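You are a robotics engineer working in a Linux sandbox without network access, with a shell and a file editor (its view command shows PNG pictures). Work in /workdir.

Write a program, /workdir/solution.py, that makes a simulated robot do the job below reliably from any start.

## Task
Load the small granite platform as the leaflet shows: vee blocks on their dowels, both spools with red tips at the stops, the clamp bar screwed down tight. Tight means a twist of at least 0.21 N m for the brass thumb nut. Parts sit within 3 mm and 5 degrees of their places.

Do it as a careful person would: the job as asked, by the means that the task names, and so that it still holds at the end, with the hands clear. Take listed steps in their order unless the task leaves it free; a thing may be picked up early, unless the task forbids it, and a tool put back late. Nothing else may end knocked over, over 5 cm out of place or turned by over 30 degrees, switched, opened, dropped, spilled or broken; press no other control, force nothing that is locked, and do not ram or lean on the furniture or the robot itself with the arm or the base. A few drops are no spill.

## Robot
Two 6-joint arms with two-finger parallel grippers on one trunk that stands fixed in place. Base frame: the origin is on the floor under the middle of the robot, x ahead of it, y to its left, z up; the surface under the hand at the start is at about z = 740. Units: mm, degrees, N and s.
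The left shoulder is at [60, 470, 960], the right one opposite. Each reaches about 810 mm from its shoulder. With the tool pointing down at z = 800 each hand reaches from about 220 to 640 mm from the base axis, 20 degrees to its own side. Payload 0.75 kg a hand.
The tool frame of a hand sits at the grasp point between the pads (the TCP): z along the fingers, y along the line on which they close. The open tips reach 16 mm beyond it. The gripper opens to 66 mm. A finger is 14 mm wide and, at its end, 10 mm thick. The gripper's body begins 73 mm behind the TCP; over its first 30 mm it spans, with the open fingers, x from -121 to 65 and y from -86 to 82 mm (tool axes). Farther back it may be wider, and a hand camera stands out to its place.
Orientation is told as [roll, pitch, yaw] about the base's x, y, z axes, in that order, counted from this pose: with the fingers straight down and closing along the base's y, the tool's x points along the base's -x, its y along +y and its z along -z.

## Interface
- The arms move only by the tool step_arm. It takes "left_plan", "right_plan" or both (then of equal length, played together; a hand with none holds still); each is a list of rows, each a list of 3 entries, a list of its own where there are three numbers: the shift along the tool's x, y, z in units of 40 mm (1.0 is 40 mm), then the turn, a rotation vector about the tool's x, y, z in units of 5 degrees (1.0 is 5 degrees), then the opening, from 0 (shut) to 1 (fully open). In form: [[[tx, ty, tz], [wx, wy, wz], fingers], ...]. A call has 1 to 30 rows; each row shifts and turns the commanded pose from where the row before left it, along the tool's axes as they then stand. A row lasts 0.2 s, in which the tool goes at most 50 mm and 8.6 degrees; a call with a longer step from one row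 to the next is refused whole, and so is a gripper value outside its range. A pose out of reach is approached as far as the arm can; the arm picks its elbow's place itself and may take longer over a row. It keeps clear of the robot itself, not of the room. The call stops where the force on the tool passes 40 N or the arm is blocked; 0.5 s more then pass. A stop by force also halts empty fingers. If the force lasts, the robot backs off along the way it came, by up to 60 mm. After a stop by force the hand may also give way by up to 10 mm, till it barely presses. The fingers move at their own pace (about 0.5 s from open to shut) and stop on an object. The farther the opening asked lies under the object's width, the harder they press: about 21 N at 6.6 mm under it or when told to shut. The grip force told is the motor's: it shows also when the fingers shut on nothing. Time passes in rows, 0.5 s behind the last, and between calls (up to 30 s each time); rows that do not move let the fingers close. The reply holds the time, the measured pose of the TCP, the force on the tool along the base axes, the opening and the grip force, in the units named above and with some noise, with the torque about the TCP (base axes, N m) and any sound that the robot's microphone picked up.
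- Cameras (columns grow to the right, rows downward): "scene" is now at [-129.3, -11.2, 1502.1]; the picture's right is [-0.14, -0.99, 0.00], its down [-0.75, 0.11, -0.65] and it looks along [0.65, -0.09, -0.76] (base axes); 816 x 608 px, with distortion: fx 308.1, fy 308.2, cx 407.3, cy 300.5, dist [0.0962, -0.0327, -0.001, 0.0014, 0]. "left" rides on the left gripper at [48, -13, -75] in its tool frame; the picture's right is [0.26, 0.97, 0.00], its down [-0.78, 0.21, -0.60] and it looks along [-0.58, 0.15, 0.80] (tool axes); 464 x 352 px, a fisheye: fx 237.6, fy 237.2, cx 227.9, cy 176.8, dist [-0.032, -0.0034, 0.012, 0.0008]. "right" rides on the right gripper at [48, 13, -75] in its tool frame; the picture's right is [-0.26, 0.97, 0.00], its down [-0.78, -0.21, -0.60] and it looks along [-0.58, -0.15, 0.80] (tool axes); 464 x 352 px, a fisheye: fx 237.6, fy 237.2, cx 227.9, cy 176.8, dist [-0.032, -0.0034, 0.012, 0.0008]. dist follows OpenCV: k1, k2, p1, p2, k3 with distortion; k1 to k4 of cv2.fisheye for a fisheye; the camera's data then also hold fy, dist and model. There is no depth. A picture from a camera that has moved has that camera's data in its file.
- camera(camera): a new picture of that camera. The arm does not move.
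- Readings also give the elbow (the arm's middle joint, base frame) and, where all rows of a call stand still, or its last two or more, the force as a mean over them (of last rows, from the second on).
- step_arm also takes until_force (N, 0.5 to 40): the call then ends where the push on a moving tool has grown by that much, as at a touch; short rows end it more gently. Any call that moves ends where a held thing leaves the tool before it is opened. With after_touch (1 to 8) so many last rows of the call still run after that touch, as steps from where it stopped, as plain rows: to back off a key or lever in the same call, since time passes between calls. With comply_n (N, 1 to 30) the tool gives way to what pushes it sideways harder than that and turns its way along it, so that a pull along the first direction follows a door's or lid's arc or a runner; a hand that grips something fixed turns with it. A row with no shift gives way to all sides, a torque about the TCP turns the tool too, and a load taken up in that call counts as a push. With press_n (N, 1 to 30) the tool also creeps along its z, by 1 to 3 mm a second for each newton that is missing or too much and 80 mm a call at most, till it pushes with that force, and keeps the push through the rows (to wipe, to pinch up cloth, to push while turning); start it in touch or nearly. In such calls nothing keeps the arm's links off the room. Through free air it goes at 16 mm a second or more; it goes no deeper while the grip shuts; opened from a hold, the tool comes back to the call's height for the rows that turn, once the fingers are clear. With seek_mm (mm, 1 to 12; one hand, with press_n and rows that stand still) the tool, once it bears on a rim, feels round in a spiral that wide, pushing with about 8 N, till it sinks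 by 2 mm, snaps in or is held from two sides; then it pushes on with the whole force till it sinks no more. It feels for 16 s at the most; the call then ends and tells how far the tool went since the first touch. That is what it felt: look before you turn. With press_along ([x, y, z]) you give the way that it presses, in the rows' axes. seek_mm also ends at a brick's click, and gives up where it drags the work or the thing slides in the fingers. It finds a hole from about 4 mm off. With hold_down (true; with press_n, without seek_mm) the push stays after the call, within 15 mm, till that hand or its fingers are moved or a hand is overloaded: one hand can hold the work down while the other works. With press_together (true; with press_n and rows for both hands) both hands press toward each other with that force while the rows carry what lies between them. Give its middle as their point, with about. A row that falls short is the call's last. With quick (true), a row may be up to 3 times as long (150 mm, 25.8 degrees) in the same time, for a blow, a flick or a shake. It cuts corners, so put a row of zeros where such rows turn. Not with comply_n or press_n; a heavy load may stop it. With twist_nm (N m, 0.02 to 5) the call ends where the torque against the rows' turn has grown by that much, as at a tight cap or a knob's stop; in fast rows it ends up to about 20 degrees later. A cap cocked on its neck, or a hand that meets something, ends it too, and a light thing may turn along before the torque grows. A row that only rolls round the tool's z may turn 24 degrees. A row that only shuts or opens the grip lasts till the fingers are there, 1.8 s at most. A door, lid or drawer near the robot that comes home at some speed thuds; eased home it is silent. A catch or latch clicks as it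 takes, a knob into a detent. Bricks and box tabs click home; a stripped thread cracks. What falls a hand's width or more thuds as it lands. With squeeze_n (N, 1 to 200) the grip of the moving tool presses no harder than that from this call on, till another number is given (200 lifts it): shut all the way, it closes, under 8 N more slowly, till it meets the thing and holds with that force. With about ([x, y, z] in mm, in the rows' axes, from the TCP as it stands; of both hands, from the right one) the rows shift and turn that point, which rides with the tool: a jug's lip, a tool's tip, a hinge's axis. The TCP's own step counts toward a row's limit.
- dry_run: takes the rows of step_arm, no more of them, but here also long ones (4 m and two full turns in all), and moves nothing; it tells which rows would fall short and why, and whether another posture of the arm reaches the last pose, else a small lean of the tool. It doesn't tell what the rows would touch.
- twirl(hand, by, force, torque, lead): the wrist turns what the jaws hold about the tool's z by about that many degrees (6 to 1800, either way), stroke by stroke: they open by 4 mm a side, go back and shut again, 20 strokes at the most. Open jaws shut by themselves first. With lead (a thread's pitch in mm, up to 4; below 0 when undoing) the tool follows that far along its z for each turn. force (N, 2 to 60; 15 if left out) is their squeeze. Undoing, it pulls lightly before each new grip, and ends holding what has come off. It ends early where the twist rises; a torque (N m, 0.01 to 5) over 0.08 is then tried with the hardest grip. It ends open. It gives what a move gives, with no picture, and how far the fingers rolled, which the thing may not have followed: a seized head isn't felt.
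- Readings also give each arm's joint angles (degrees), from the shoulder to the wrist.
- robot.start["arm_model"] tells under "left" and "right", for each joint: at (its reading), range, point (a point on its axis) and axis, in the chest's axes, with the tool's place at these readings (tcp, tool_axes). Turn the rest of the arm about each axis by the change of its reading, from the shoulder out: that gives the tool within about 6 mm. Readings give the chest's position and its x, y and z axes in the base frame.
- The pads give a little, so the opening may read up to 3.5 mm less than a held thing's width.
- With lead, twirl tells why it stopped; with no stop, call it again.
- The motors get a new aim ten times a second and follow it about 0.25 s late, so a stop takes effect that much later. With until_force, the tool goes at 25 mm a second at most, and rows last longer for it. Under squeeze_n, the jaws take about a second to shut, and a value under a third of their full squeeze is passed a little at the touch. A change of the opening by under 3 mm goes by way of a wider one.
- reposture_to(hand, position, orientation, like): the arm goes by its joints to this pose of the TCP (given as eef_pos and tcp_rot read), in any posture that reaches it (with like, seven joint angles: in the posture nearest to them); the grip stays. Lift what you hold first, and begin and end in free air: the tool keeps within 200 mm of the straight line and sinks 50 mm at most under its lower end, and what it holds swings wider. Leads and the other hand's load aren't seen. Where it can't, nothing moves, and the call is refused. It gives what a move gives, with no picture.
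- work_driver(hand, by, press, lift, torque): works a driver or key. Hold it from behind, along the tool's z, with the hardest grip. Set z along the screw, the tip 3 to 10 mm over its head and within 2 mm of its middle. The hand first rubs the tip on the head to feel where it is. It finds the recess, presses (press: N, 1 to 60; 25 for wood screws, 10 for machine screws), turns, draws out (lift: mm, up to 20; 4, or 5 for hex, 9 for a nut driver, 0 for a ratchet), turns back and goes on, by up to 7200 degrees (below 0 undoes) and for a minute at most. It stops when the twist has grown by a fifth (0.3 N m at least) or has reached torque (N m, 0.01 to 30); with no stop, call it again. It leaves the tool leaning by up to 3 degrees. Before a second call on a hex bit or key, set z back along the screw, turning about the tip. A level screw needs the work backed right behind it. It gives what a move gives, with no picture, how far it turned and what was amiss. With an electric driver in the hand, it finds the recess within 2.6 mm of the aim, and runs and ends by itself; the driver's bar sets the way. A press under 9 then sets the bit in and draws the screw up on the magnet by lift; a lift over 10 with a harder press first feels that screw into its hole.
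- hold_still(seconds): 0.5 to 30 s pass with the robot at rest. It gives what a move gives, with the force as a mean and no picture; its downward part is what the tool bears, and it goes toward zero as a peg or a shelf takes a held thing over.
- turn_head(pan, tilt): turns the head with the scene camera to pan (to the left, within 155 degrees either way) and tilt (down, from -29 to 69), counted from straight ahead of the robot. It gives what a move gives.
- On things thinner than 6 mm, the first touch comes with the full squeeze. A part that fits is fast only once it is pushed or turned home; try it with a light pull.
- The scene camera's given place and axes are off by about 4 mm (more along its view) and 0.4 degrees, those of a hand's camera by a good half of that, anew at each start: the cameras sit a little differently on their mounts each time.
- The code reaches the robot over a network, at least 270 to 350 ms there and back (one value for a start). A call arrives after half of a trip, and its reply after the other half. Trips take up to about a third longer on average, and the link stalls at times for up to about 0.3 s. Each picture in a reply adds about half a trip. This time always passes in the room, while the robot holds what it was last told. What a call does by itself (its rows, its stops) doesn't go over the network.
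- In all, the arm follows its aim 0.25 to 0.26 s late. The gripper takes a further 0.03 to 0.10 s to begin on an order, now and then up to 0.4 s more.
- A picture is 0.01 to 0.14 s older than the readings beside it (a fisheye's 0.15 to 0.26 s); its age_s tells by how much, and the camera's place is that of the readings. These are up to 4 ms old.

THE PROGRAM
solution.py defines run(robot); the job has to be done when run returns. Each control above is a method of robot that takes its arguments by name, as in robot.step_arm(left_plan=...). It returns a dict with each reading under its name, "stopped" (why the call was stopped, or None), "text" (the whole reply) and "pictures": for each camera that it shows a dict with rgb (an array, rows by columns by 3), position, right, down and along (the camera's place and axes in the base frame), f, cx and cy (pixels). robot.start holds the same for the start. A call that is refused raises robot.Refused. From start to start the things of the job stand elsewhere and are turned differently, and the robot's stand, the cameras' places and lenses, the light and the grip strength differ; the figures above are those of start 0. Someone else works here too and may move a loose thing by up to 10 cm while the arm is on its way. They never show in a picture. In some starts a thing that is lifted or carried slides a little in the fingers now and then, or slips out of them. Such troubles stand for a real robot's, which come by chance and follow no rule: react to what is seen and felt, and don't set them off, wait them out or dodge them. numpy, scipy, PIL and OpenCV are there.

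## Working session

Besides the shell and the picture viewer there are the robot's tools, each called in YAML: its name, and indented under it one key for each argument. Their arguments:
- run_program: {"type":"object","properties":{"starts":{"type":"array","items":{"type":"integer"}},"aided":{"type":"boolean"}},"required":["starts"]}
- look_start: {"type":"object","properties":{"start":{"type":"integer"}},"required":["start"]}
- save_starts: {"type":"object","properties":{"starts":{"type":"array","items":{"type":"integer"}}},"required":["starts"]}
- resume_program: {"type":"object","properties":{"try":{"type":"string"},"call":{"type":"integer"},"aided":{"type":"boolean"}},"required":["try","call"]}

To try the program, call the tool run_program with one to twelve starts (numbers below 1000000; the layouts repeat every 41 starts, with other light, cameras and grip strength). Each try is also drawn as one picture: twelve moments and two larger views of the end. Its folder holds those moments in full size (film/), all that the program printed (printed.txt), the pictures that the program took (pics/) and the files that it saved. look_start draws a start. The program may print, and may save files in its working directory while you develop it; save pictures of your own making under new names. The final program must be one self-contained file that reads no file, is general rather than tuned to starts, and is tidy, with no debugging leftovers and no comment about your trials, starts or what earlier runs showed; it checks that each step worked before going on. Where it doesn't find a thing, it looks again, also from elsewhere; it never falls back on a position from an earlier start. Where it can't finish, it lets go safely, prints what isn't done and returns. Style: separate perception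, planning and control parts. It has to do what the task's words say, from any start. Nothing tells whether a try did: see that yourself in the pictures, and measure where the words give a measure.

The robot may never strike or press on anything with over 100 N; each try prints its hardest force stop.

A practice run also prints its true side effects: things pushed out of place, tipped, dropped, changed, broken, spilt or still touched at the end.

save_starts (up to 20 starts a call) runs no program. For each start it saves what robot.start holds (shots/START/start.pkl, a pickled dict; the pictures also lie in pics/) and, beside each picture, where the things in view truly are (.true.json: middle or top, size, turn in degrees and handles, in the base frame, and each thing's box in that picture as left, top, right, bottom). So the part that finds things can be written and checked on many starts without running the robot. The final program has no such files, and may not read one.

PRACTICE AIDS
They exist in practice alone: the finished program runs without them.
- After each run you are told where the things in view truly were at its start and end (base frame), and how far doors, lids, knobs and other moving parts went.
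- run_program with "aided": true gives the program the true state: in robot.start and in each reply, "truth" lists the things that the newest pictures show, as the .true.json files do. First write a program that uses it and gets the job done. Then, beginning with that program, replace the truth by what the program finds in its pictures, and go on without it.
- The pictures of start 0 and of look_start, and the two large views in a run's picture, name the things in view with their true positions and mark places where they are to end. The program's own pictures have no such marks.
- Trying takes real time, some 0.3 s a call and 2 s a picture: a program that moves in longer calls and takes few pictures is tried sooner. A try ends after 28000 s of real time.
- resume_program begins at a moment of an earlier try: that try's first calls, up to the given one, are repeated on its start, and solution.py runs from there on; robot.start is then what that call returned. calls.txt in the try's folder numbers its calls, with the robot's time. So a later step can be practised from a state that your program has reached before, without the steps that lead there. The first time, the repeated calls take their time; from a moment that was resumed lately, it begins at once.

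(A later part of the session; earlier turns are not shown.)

```bash
cd /workdir; ls; wc -l src/*.py dev/*.py; cat dev/build.sh dev/guard.py dev/trace.py
```

```text
__pycache__
dev
old
pics
runs
shots
solution.py
src
start0
   371 src/a_geometry.py
   508 src/b_vision.py
   268 src/c_planning.py
   179 src/d_control.py
   121 src/e_skills.py
    68 src/f_job.py
    41 dev/ba.py
    44 dev/ba2.py
    39 dev/base.py
    24 dev/camlib.py
    18 dev/e1.py
    27 dev/e2.py
    33 dev/e3.py
    24 dev/e4.py
    91 dev/eng.py
    28 dev/fing.py
    21 dev/grip.py
    21 dev/guard.py
    22 dev/kin.py
    17 dev/lib.py
    80 dev/mod.py
    13 dev/mont.py
    24 dev/platdist.py
    11 dev/t1.py
    10 dev/t2.py
    16 dev/t3.py
    20 dev/t4.py
    16 dev/t5.py
    21 dev/t6.py
     6 dev/t7.py
    32 dev/t8.py
     9 dev/trace.py
    37 dev/x1.py
    29 dev/x2.py
    16 dev/zoom.py
  2305 total
#!/bin/bash
# build.sh [extra files...]: concatenates src/*.py, extras and the watchdog into solution.py
cd /workdir; cat src/*.py "$@" dev/guard.py > solution.py; python3 -m py_compile solution.py && echo built $(wc -l < solution.py) lines


import os as _os, sys as _sys, threading as _threading, time as _time, traceback as _traceback
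_plain_run = run


def run(robot):
    def _bite():
        print('WATCHDOG', flush=True)
        for f in _sys._current_frames().values():
            print(''.join(_traceback.format_stack(f)[-6:]), flush=True)
        _os._exit(3)
    dog = _threading.Timer(globals().get('LIMIT', 900), _bite)
    dog.daemon = True
    dog.start()
    t0 = _time.time()
    try:
        _plain_run(robot)
    finally:
        dog.cancel()
        print('real', round(_time.time() - t0), 'cpu', round(_time.process_time()), flush=True)

np.set_printoptions(precision=1,suppress=True,linewidth=220)
_L=[None,0]
def note(*w): print('[%d %s]'%(_L[1],_L[0].readings.get('clock') if _L[0] else ''),*w,flush=True)
_call=Link.call
def _counted(self,name,**a):
    _L[0]=self;_L[1]+=1
    return _call(self,name,**a)
Link.call=_counted
```

```bash
cd /workdir; cat src/a_geometry.py
```

```text
"""Load the granite platform: four vee blocks, two spools, the clamp bar and two thumb nuts.

Units are mm and radians unless a name says otherwise; poses are 4 x 4 matrices.
The file has five parts: models, perception, planning, control and the job itself.
"""
import heapq

import cv2
import numpy as np
from scipy.spatial import ConvexHull
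from scipy.spatial.transform import Rotation

inv = np.linalg.inv
norm = np.linalg.norm
rad = np.radians
deg = np.degrees


class Setback(Exception):
    """A step did not work out; the job looks again and plans anew."""


# ======================================================================================
# Models: poses, the shapes of the things, the arm
# ======================================================================================

def frame(rotation=None, position=(0, 0, 0)):
    pose = np.eye(4)
    if rotation is not None:
        pose[:3, :3] = rotation
    pose[:3, 3] = position
    return pose


def shift(*position):
    return frame(None, np.ravel(position))


def turn(axis, angle):
    """The pose that turns about the x, y or z axis (0, 1, 2)."""
    i, j = (axis + 1) % 3, (axis + 2) % 3
    pose = np.eye(4)
    pose[i, i] = pose[j, j] = np.cos(angle)
    pose[j, i] = np.sin(angle)
    pose[i, j] = -pose[j, i]
    return pose


def twist(vector):
    """The pose with a shift (first three numbers) and a rotation vector (last three)."""
    return frame(Rotation.from_rotvec(vector[3:]).as_matrix(), vector[:3])


def untwist(pose):
    return np.r_[pose[:3, 3], Rotation.from_matrix(pose[:3, :3]).as_rotvec()]


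def carry(pose, points):
    return np.asarray(points, float) @ pose[:3, :3].T + pose[:3, 3]


def unit(vectors):
    return vectors / np.maximum(norm(vectors, axis=-1, keepdims=True), 1e-12)


def least_turn(a, b):
    """The smallest rotation that takes direction a to direction b."""
    axis = np.cross(a, b)
    return twist(np.r_[0, 0, 0, unit(axis) * np.arctan2(norm(axis), np.dot(a, b))])


def turned_about(pose, rotation, point):
    return shift(point) @ rotation @ shift(-np.asarray(point)) @ pose


def between(a, b, count):
    """Poses on the straight way from a (left out) to b."""
    step = untwist(inv(a) @ b)
    return [a @ twist(step * k / count) for k in range(1, count + 1)]


def box(x0, x1, y0, y1, z0, z1):
    return np.array([(x, y, z) for x in (x0, x1) for y in (y0, y1) for z in (z0, z1)], float)


def cylinder(x, y, radius, z0, z1, sides=20):
    angles = np.arange(sides) * 2 * np.pi / sides
    return np.array([(x + radius * np.cos(a), y + radius * np.sin(a), z) for z in (z0, z1) for a in angles])


class Solid:
    """A convex piece of one paint."""

    def __init__(self, corners, paint):
        self.corners, self.paint = np.asarray(corners, float), paint
        hull = ConvexHull(self.corners)
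        _, first, face = np.unique(hull.equations.round(5) + 0.0, axis=0, return_index=True, return_inverse=True)
        face = face.ravel()
        self.planes = hull.equations[first]
        self.edges = np.array([(tri[(k + 1) % 3], tri[(k + 2) % 3], face[i], face[near[k]])
                               for i, (tri, near) in enumerate(zip(hull.simplices, hull.neighbors))
                               for k in range(3) if face[i] < face[near[k]]])
        self.middle = self.corners.mean(0)
        self.radius = norm(self.corners - self.middle, axis=1).max()


class Shape:
    """A rigid thing made of convex pieces."""

    def __init__(self, pieces):
        self.solids = [Solid(corners, paint) for corners, paint in pieces]
        self.corners = np.concatenate([s.corners for s in self.solids])
        self.ends = np.concatenate([s.corners[s.edges[:, :2]] for s in self.solids])
        self.faces = np.concatenate([s.planes[s.edges[:, 2:]] for s in self.solids])
        owner = np.concatenate([[i] * len(s.edges) for i, s in enumerate(self.solids)])
        self.inside = np.array([s.middle for s in self.solids])[owner]
        self.paints = np.array([s.paint for s in self.solids])[owner]


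TABLE_Z = 740.0
PLATE_Z = TABLE_Z + 62      # the platform's frame lies in the middle of the plate's top
POCKET_Z = TABLE_Z + 13     # the floor of the pallet's pockets
SLOT = 38.0                 # the vee blocks stand this far from the middle, along x and y
DOWEL_TOP = 10.0
STUD_Y, POST_TOP, STUD_TOP = 88.0, 46.5, 72.0
STOP_X = 52.0
SPOOL_AXIS_Z = 32.0
BAR_TOP = 58.2


def platform_shape():
    pieces = [(box(-89.5, 89.5, -149.5, 149.5, -61.5, -13), 'granite'),
              (box(-67.5, 67.5, -114.8, 114.8, -13, -0.2), 'side'),
              (box(-67.5, 67.5, -114.8, 114.8, -0.2, 0), 'plate')]
    for b in (-1, 1):
        pieces += [(cylinder(0, b * STUD_Y, 7.9, 0, POST_TOP), 'post'),
                   (cylinder(0, b * STUD_Y, 3.9, POST_TOP, STUD_TOP - 0.3, 12), 'stud'),
                   (box(STOP_X + 0.3, 63.3, b * SLOT - 5.7, b * SLOT + 5.7, 0, 34.3), 'black')]
        for a in (-1, 1):
            pieces.append((cylinder(a * 55.9, b * 102.9, 4.3, 0, 2.7, 10), 'black'))
            pieces += [(cylinder(a * SLOT, b * (SLOT + d), 2.9, 0, 9.2, 8), 'dowel') for d in (-22, 22)]
    return Shape(pieces)


def vee_shape():
    """Long side along x, origin in the middle of the underside."""
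    pieces = [(box(-29, 29, -9, 9, 0, 9.8), 'blue')]
    for s in (-1, 1):
        horn = [(0, 5), (16, 5), (16, 29.7), (13.2, 29.7), (0, 16.5)]
        pieces += [([(s * x, y, z) for x, z in horn for y in (-9, 9)], 'blue'),
                   (cylinder(s * 22, 0, 3.4, 9.8, 9.82, 12), 'hole')]
    return Shape(pieces)


def spool_shape():
    """Axis along z, red tip up, origin in the middle."""
    steps = [(-50, -24, 11, 'steel'), (-24, -12, 8, 'steel'), (-12, 12, 11, 'steel'),
             (12, 24, 8, 'red'), (24, 42, 11, 'steel'), (42, 50, 11, 'red')]
    return Shape([(cylinder(0, 0, r, z0, z1), paint) for z0, z1, r, paint in steps])


def bar_shape():
    """Long side along x, origin under the middle of the pad."""
    return Shape([(box(-99.7, 99.7, -10.8, 10.8, 3, 15), 'orange'), (box(-60, 60, -9, 9, 0, 3), 'pad')]
                 + [(cylinder(s * STUD_Y, 0, 4.6, 15, 15.02, 14), 'hole') for s in (-1, 1)])


def nut_shape():
    """Axis along z, origin under the hub."""
    return Shape([(cylinder(0, 0, 14.8, 4.8, 17, 28), 'brass'), (cylinder(0, 0, 8, 0, 4.8), 'brass'),
                  (cylinder(0, 0, 4.3, 17, 17.02, 14), 'hole')])


def finger_pieces(grow=0.0):
    """The finger on the tool's +y side with the gripper shut."""
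    g = grow
    tip = [(x, y, 15.4 + g) for x in (8.4 + g, -1.5 - g) for y in (-g, 1 + g)]
    tip += [(x, y, -38.6) for x in (19 + g, -20.8 - g) for y in (4.9 - g, 22 + g)]
    outline = [(19.5 + (8.7 + g) * np.cos(a), -50.5 + (8.7 + g) * np.sin(a)) for a in rad(np.arange(-90, 61, 30))]
    outline += [(19 + g, -38.6), (-20.8 - g, -38.6), (-26 - g, -53), (-23 - g, -59.5)]
    root = [(x, y, z) for x, z in outline for y in ((15.4 - z) * 0.09 - g, 24.7 + g)]
    return [np.array(tip), np.array(root), box(-20 - g, 20 + g, 7 - g, 24.7 + g, -76, -59.5)]


def finger_shapes(grow):
    return {s: Shape([(corners * [1, s, 1], 'finger') for corners in finger_pieces(grow)]) for s in (-1, 1)}


PLATFORM = platform_shape()
PALLET = Shape([(box(-75, 75, -35, 35, 0, 35), 'pallet')])
LEAFLET = Shape([(box(0, 3, -210, 210, 0, 305), 'paper')])
LEAFLET_LEAN = rad(30)
FINGER_COVER = finger_shapes(1.0)
FULL_OPENING = 66.0
PAD = np.array([3.0, 0.0, 8.0])     # the middle between the pads, in the tool frame


class Kind:
    """A sort of loose part.

    `rests` are the turns in which it lies still, the most useful first; `twins` the turns that leave it the same.
    `bulk` lists boxes and (with a seventh entry) cylinders round it. Each of `pinches` is a place between the pads,
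    the line on which they close, the width there and a cost.
    """

    def __init__(self, name, shape, paint, rests, twins, bulk, pinches):
        self.name, self.shape, self.paint, self.bulk = name, shape, paint, bulk
        self.twins, self.round = np.array(twins), len(twins) > 2
        self.middle = (shape.corners.min(0) + shape.corners.max(0)) / 2
        self.radius = norm(shape.corners - self.middle, axis=1).max()
        self.rests = [self.resting(rest) for rest in rests]
        grips = []
        for place, line, width, cost in pinches:
            across = unit(np.cross(line, [0, 0, -1.0]))
            square = frame(np.c_[across, line, np.cross(across, line)], place)
            grips += [(square @ turn(1, angle) @ shift(-PAD), width, cost) for angle in rad(np.arange(0, 360, 5))]
        self.grips, self.widths, self.grip_costs = (np.array(column) for column in zip(*grips))

    def resting(self, rotation):
        """The part, turned, with its middle over the origin and its lowest point at z = 0."""
        x, y, _ = carry(rotation, self.middle)
        return shift(-x, -y, -carry(rotation, self.shape.corners)[:, 2].min()) @ rotation


def level(angle):
    return np.array([np.cos(angle), np.sin(angle), 0.0])


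UPRIGHT, ON_SIDE, UPSIDE_DOWN = np.eye(4), turn(0, np.pi / 2), turn(0, np.pi)
HALF_TURNS = [turn(2, a) for a in (0, np.pi)]
ALL_TURNS = [turn(2, a) for a in rad(np.arange(0, 360, 15))]
VEE = Kind('vee block', vee_shape(), 'blue', [UPRIGHT, ON_SIDE, UPSIDE_DOWN], HALF_TURNS,
           [(-29, 29, -9, 9, 0, 10), (-16, 16, -9, 9, 0, 30)],
           [((0, 0, 21.5), level(0), 32, 0.0), ((0, 0, 12), level(np.pi / 2), 18, 0.3)]
           + [((0, 0, 22), level(s * rad(a)), width, cost) for s in (-1, 1)
              for a, width, cost in ((20, 36.2, 2.2), (29.4, 36.7, 1.5), (40, 36.1, 2.2))])
SPOOL = Kind('spool', spool_shape(), 'red', [turn(1, np.pi / 2), UPRIGHT, UPSIDE_DOWN], ALL_TURNS,
             [(-11, 11, -11, 11, -50, 50, True)],
             [((0, 0, z), level(0), 22, abs(z) / 20) for z in (-7, 0, 7)])
BAR = Kind('clamp bar', bar_shape(), 'orange', [UPRIGHT, ON_SIDE, UPSIDE_DOWN], HALF_TURNS,
           [(-100, 100, -11, 11, 0, 15)],
           [((x, 0, 11), level(np.pi / 2), 22, (x / 28) ** 2) for x in range(-50, 51, 10)])
NUT = Kind('thumb nut', nut_shape(), 'brass', [UPRIGHT, ON_SIDE, UPSIDE_DOWN], ALL_TURNS,
           [(-15, 15, -15, 15, 0, 17, True)], [((0, 0, 12), level(0), 30, 0.0)])
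KINDS = (VEE, SPOOL, BAR, NUT)


class Part:
    """A part, where it was last seen, and other poses that would have looked much the same."""

    def __init__(self, kind, pose, lookalikes=()):
        self.kind, self.pose, self.lookalikes = kind, pose, list(lookalikes)

    @property
    def middle(self):
        return carry(self.pose, self.kind.middle)


class Seat:
    """Where a part belongs on the platform; `rise` is how far above it the part is clear of its pins."""

    def __init__(self, name, kind, pose, rise):
        self.name, self.kind, self.pose, self.rise = name, kind, pose, rise


SIDES = {'left': 1, 'right': -1}
SEATS = ([Seat(f'{row} {side} vee block', VEE, shift(x, s * SLOT, 0) @ turn(2, np.pi / 2), DOWEL_TOP)
          for row, x in (('far', SLOT), ('near', -SLOT)) for side, s in SIDES.items()]
         + [Seat(f'{side} spool', SPOOL, shift(STOP_X - 50, s * SLOT, SPOOL_AXIS_Z) @ turn(1, np.pi / 2), 14.0)
            for side, s in SIDES.items()]
         + [Seat('clamp bar', BAR, shift(0, 0, BAR_TOP - 15) @ turn(2, np.pi / 2), STUD_TOP - BAR_TOP + 12)]
         + [Seat(f'{side} thumb nut', NUT, shift(0, s * STUD_Y, BAR_TOP), STUD_TOP - BAR_TOP)
            for side, s in SIDES.items()])


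class Room:
    """What stands where. All poses are in the base frame as the scene camera first had it."""

    def __init__(self, platform, leaflet):
        self.platform, self.leaflet, self.pallet = platform, leaflet, None
        self.loose, self.seated = [], {}

    def parts(self, without=None):
        return [part for part in self.loose + list(self.seated.values()) if part is not without]

    def bodies(self, camera, without=None, platform=True):
        """The things' shapes with their poses in a camera's frame."""
        things = [(part.kind.shape, part.pose) for part in self.parts(without)]
        things += [(PLATFORM, self.platform)] * platform + [(PALLET, self.pallet)] * (self.pallet is not None)
        return [(shape, inv(camera) @ pose) for shape, pose in things]

    def in_work_area(self, point):
        """Whether a point is on this job's part of the table and in front of the leaflet."""
        x, y, _ = carry(inv(self.platform), point)
        depth, across, _ = carry(inv(self.leaflet), [point[0], point[1], TABLE_Z])
        return -340 < x < 260 and abs(y) < 600 and (depth < 0 or abs(across) > 230)

    def floors(self, point, slack):
        """The heights of the level faces on which a part near a point may stand."""
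        x, y, _ = np.abs(carry(inv(self.platform), point))
        on_slab, on_plate = max(x - 90, y - 150), max(x - 68, y - 115)
        return ([TABLE_Z] * int(on_slab > -slack) + [PLATE_Z] * int(on_plate < slack)
                + [PLATE_Z - 12] * int(on_slab < slack and on_plate > -slack))


class Kinematics:
    """One arm; the joints are waist, shoulder, elbow, forearm roll, wrist pitch and tool roll."""

    UPPER, CRANK, FORE, HAND = 300.0, 60.0, 300.0, 199.7
    LOW, HIGH = rad([-170, -95, 12, -168, 12, -168]), rad([170, 68.5, 160, 168, 118, 168])

    def __init__(self, side):
        self.sign = 1 if side == 'right' else -1
        self.shoulder = np.array([60.0, -470.0 * self.sign, 960.0])

    def from_reading(self, angles):
        s = self.sign
        return rad(np.array(angles, float)[[0, 1, 3, 4, 5, 6]]) * [s, 1, 1, s, 1, s]

    def chain(self, q):
        """The tool's pose, and a point and the direction of each joint's axis."""
        waist = shift(self.shoulder) @ turn(2, q[0])
        elbow = waist @ turn(1, q[1]) @ shift(self.CRANK, 0, self.UPPER) @ turn(1, q[2])
        wrist = elbow @ shift(0, 0, self.FORE) @ turn(2, q[3])
        tool = wrist @ turn(1, q[4]) @ turn(2, q[5]) @ shift(0, 0, self.HAND)
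        points = np.array([waist[:3, 3]] * 2 + [elbow[:3, 3]] + [wrist[:3, 3]] * 3)
        axes = np.array([waist[:3, 2], waist[:3, 1], waist[:3, 1], elbow[:3, 2], wrist[:3, 1], tool[:3, 2]])
        return tool, points, axes

    def pose(self, q):
        return self.chain(q)[0]

    def jacobian(self, q):
        """The tool's shift and turn, in its own axes, for each joint."""
        tool, points, axes = self.chain(q)
        return np.c_[np.cross(axes, tool[:3, 3] - points) @ tool[:3, :3], axes @ tool[:3, :3]].T

    def load(self, q, payload=0.0):
        """The torque of gravity on each joint in N m."""
        tool, points, axes = self.chain(q)
        elbow, wrist = points[2], points[3]
        masses = [(0.8, (points[1] + 2 * elbow) / 3, 2), (0.32, (2 * elbow + wrist) / 3, 3),
                  (0.41, 0.15 * elbow + 0.85 * wrist, 4), (0.12, wrist + 45 * tool[:3, 2], 5),
                  (0.75, carry(tool, [-25, 0, -100]), 6), (payload, tool[:3, 3], 6)]
        torque = np.zeros(6)
        for mass, place, count in masses:
            arm = place - points[:count]
            torque[:count] += 9.81e-3 * mass * (arm[:, 0] * axes[:count, 1] - arm[:, 1] * axes[:count, 0])
        return torque

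    def solve(self, poses):
        """Joint angles for one or many tool poses, and the reach that is left over in mm."""
        poses = np.asarray(poses)
        wrist = poses[..., :3, 3] - self.HAND * poses[..., :3, 2] - self.shoulder
        upper, crank = np.hypot(self.UPPER, self.CRANK), np.arctan2(self.CRANK, self.UPPER)
        span = norm(wrist, axis=-1)
        bend = np.arccos(np.clip((span ** 2 - upper ** 2 - self.FORE ** 2) / (2 * upper * self.FORE), -1, 1))
        waist = np.arctan2(wrist[..., 1], wrist[..., 0])
        lift = (np.arctan2(np.hypot(wrist[..., 0], wrist[..., 1]), wrist[..., 2])
                - np.arctan2(self.FORE * np.sin(bend), upper + self.FORE * np.cos(bend)))
        cw, sw, cf, sf = np.cos(waist), np.sin(waist), np.cos(lift + bend), np.sin(lift + bend)
        forearm = np.stack([np.stack([cw * cf, sw * cf, -sf], -1), np.stack([-sw, cw, 0 * cw], -1),
                            np.stack([cw * sf, sw * sf, cf], -1)], -2)
        m = forearm @ poses[..., :3, :3]
        q = np.stack([waist, lift - crank, bend + crank, np.arctan2(m[..., 1, 2], m[..., 0, 2]),
                      np.arccos(np.clip(m[..., 2, 2], -1, 1)), np.arctan2(m[..., 2, 1], -m[..., 2, 0])], -1)
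        return q, upper + self.FORE - span

    def leeway(self, q):
        """How far the joints are from their limits."""
        return np.minimum(q - self.LOW, self.HIGH - q).min(-1)
```

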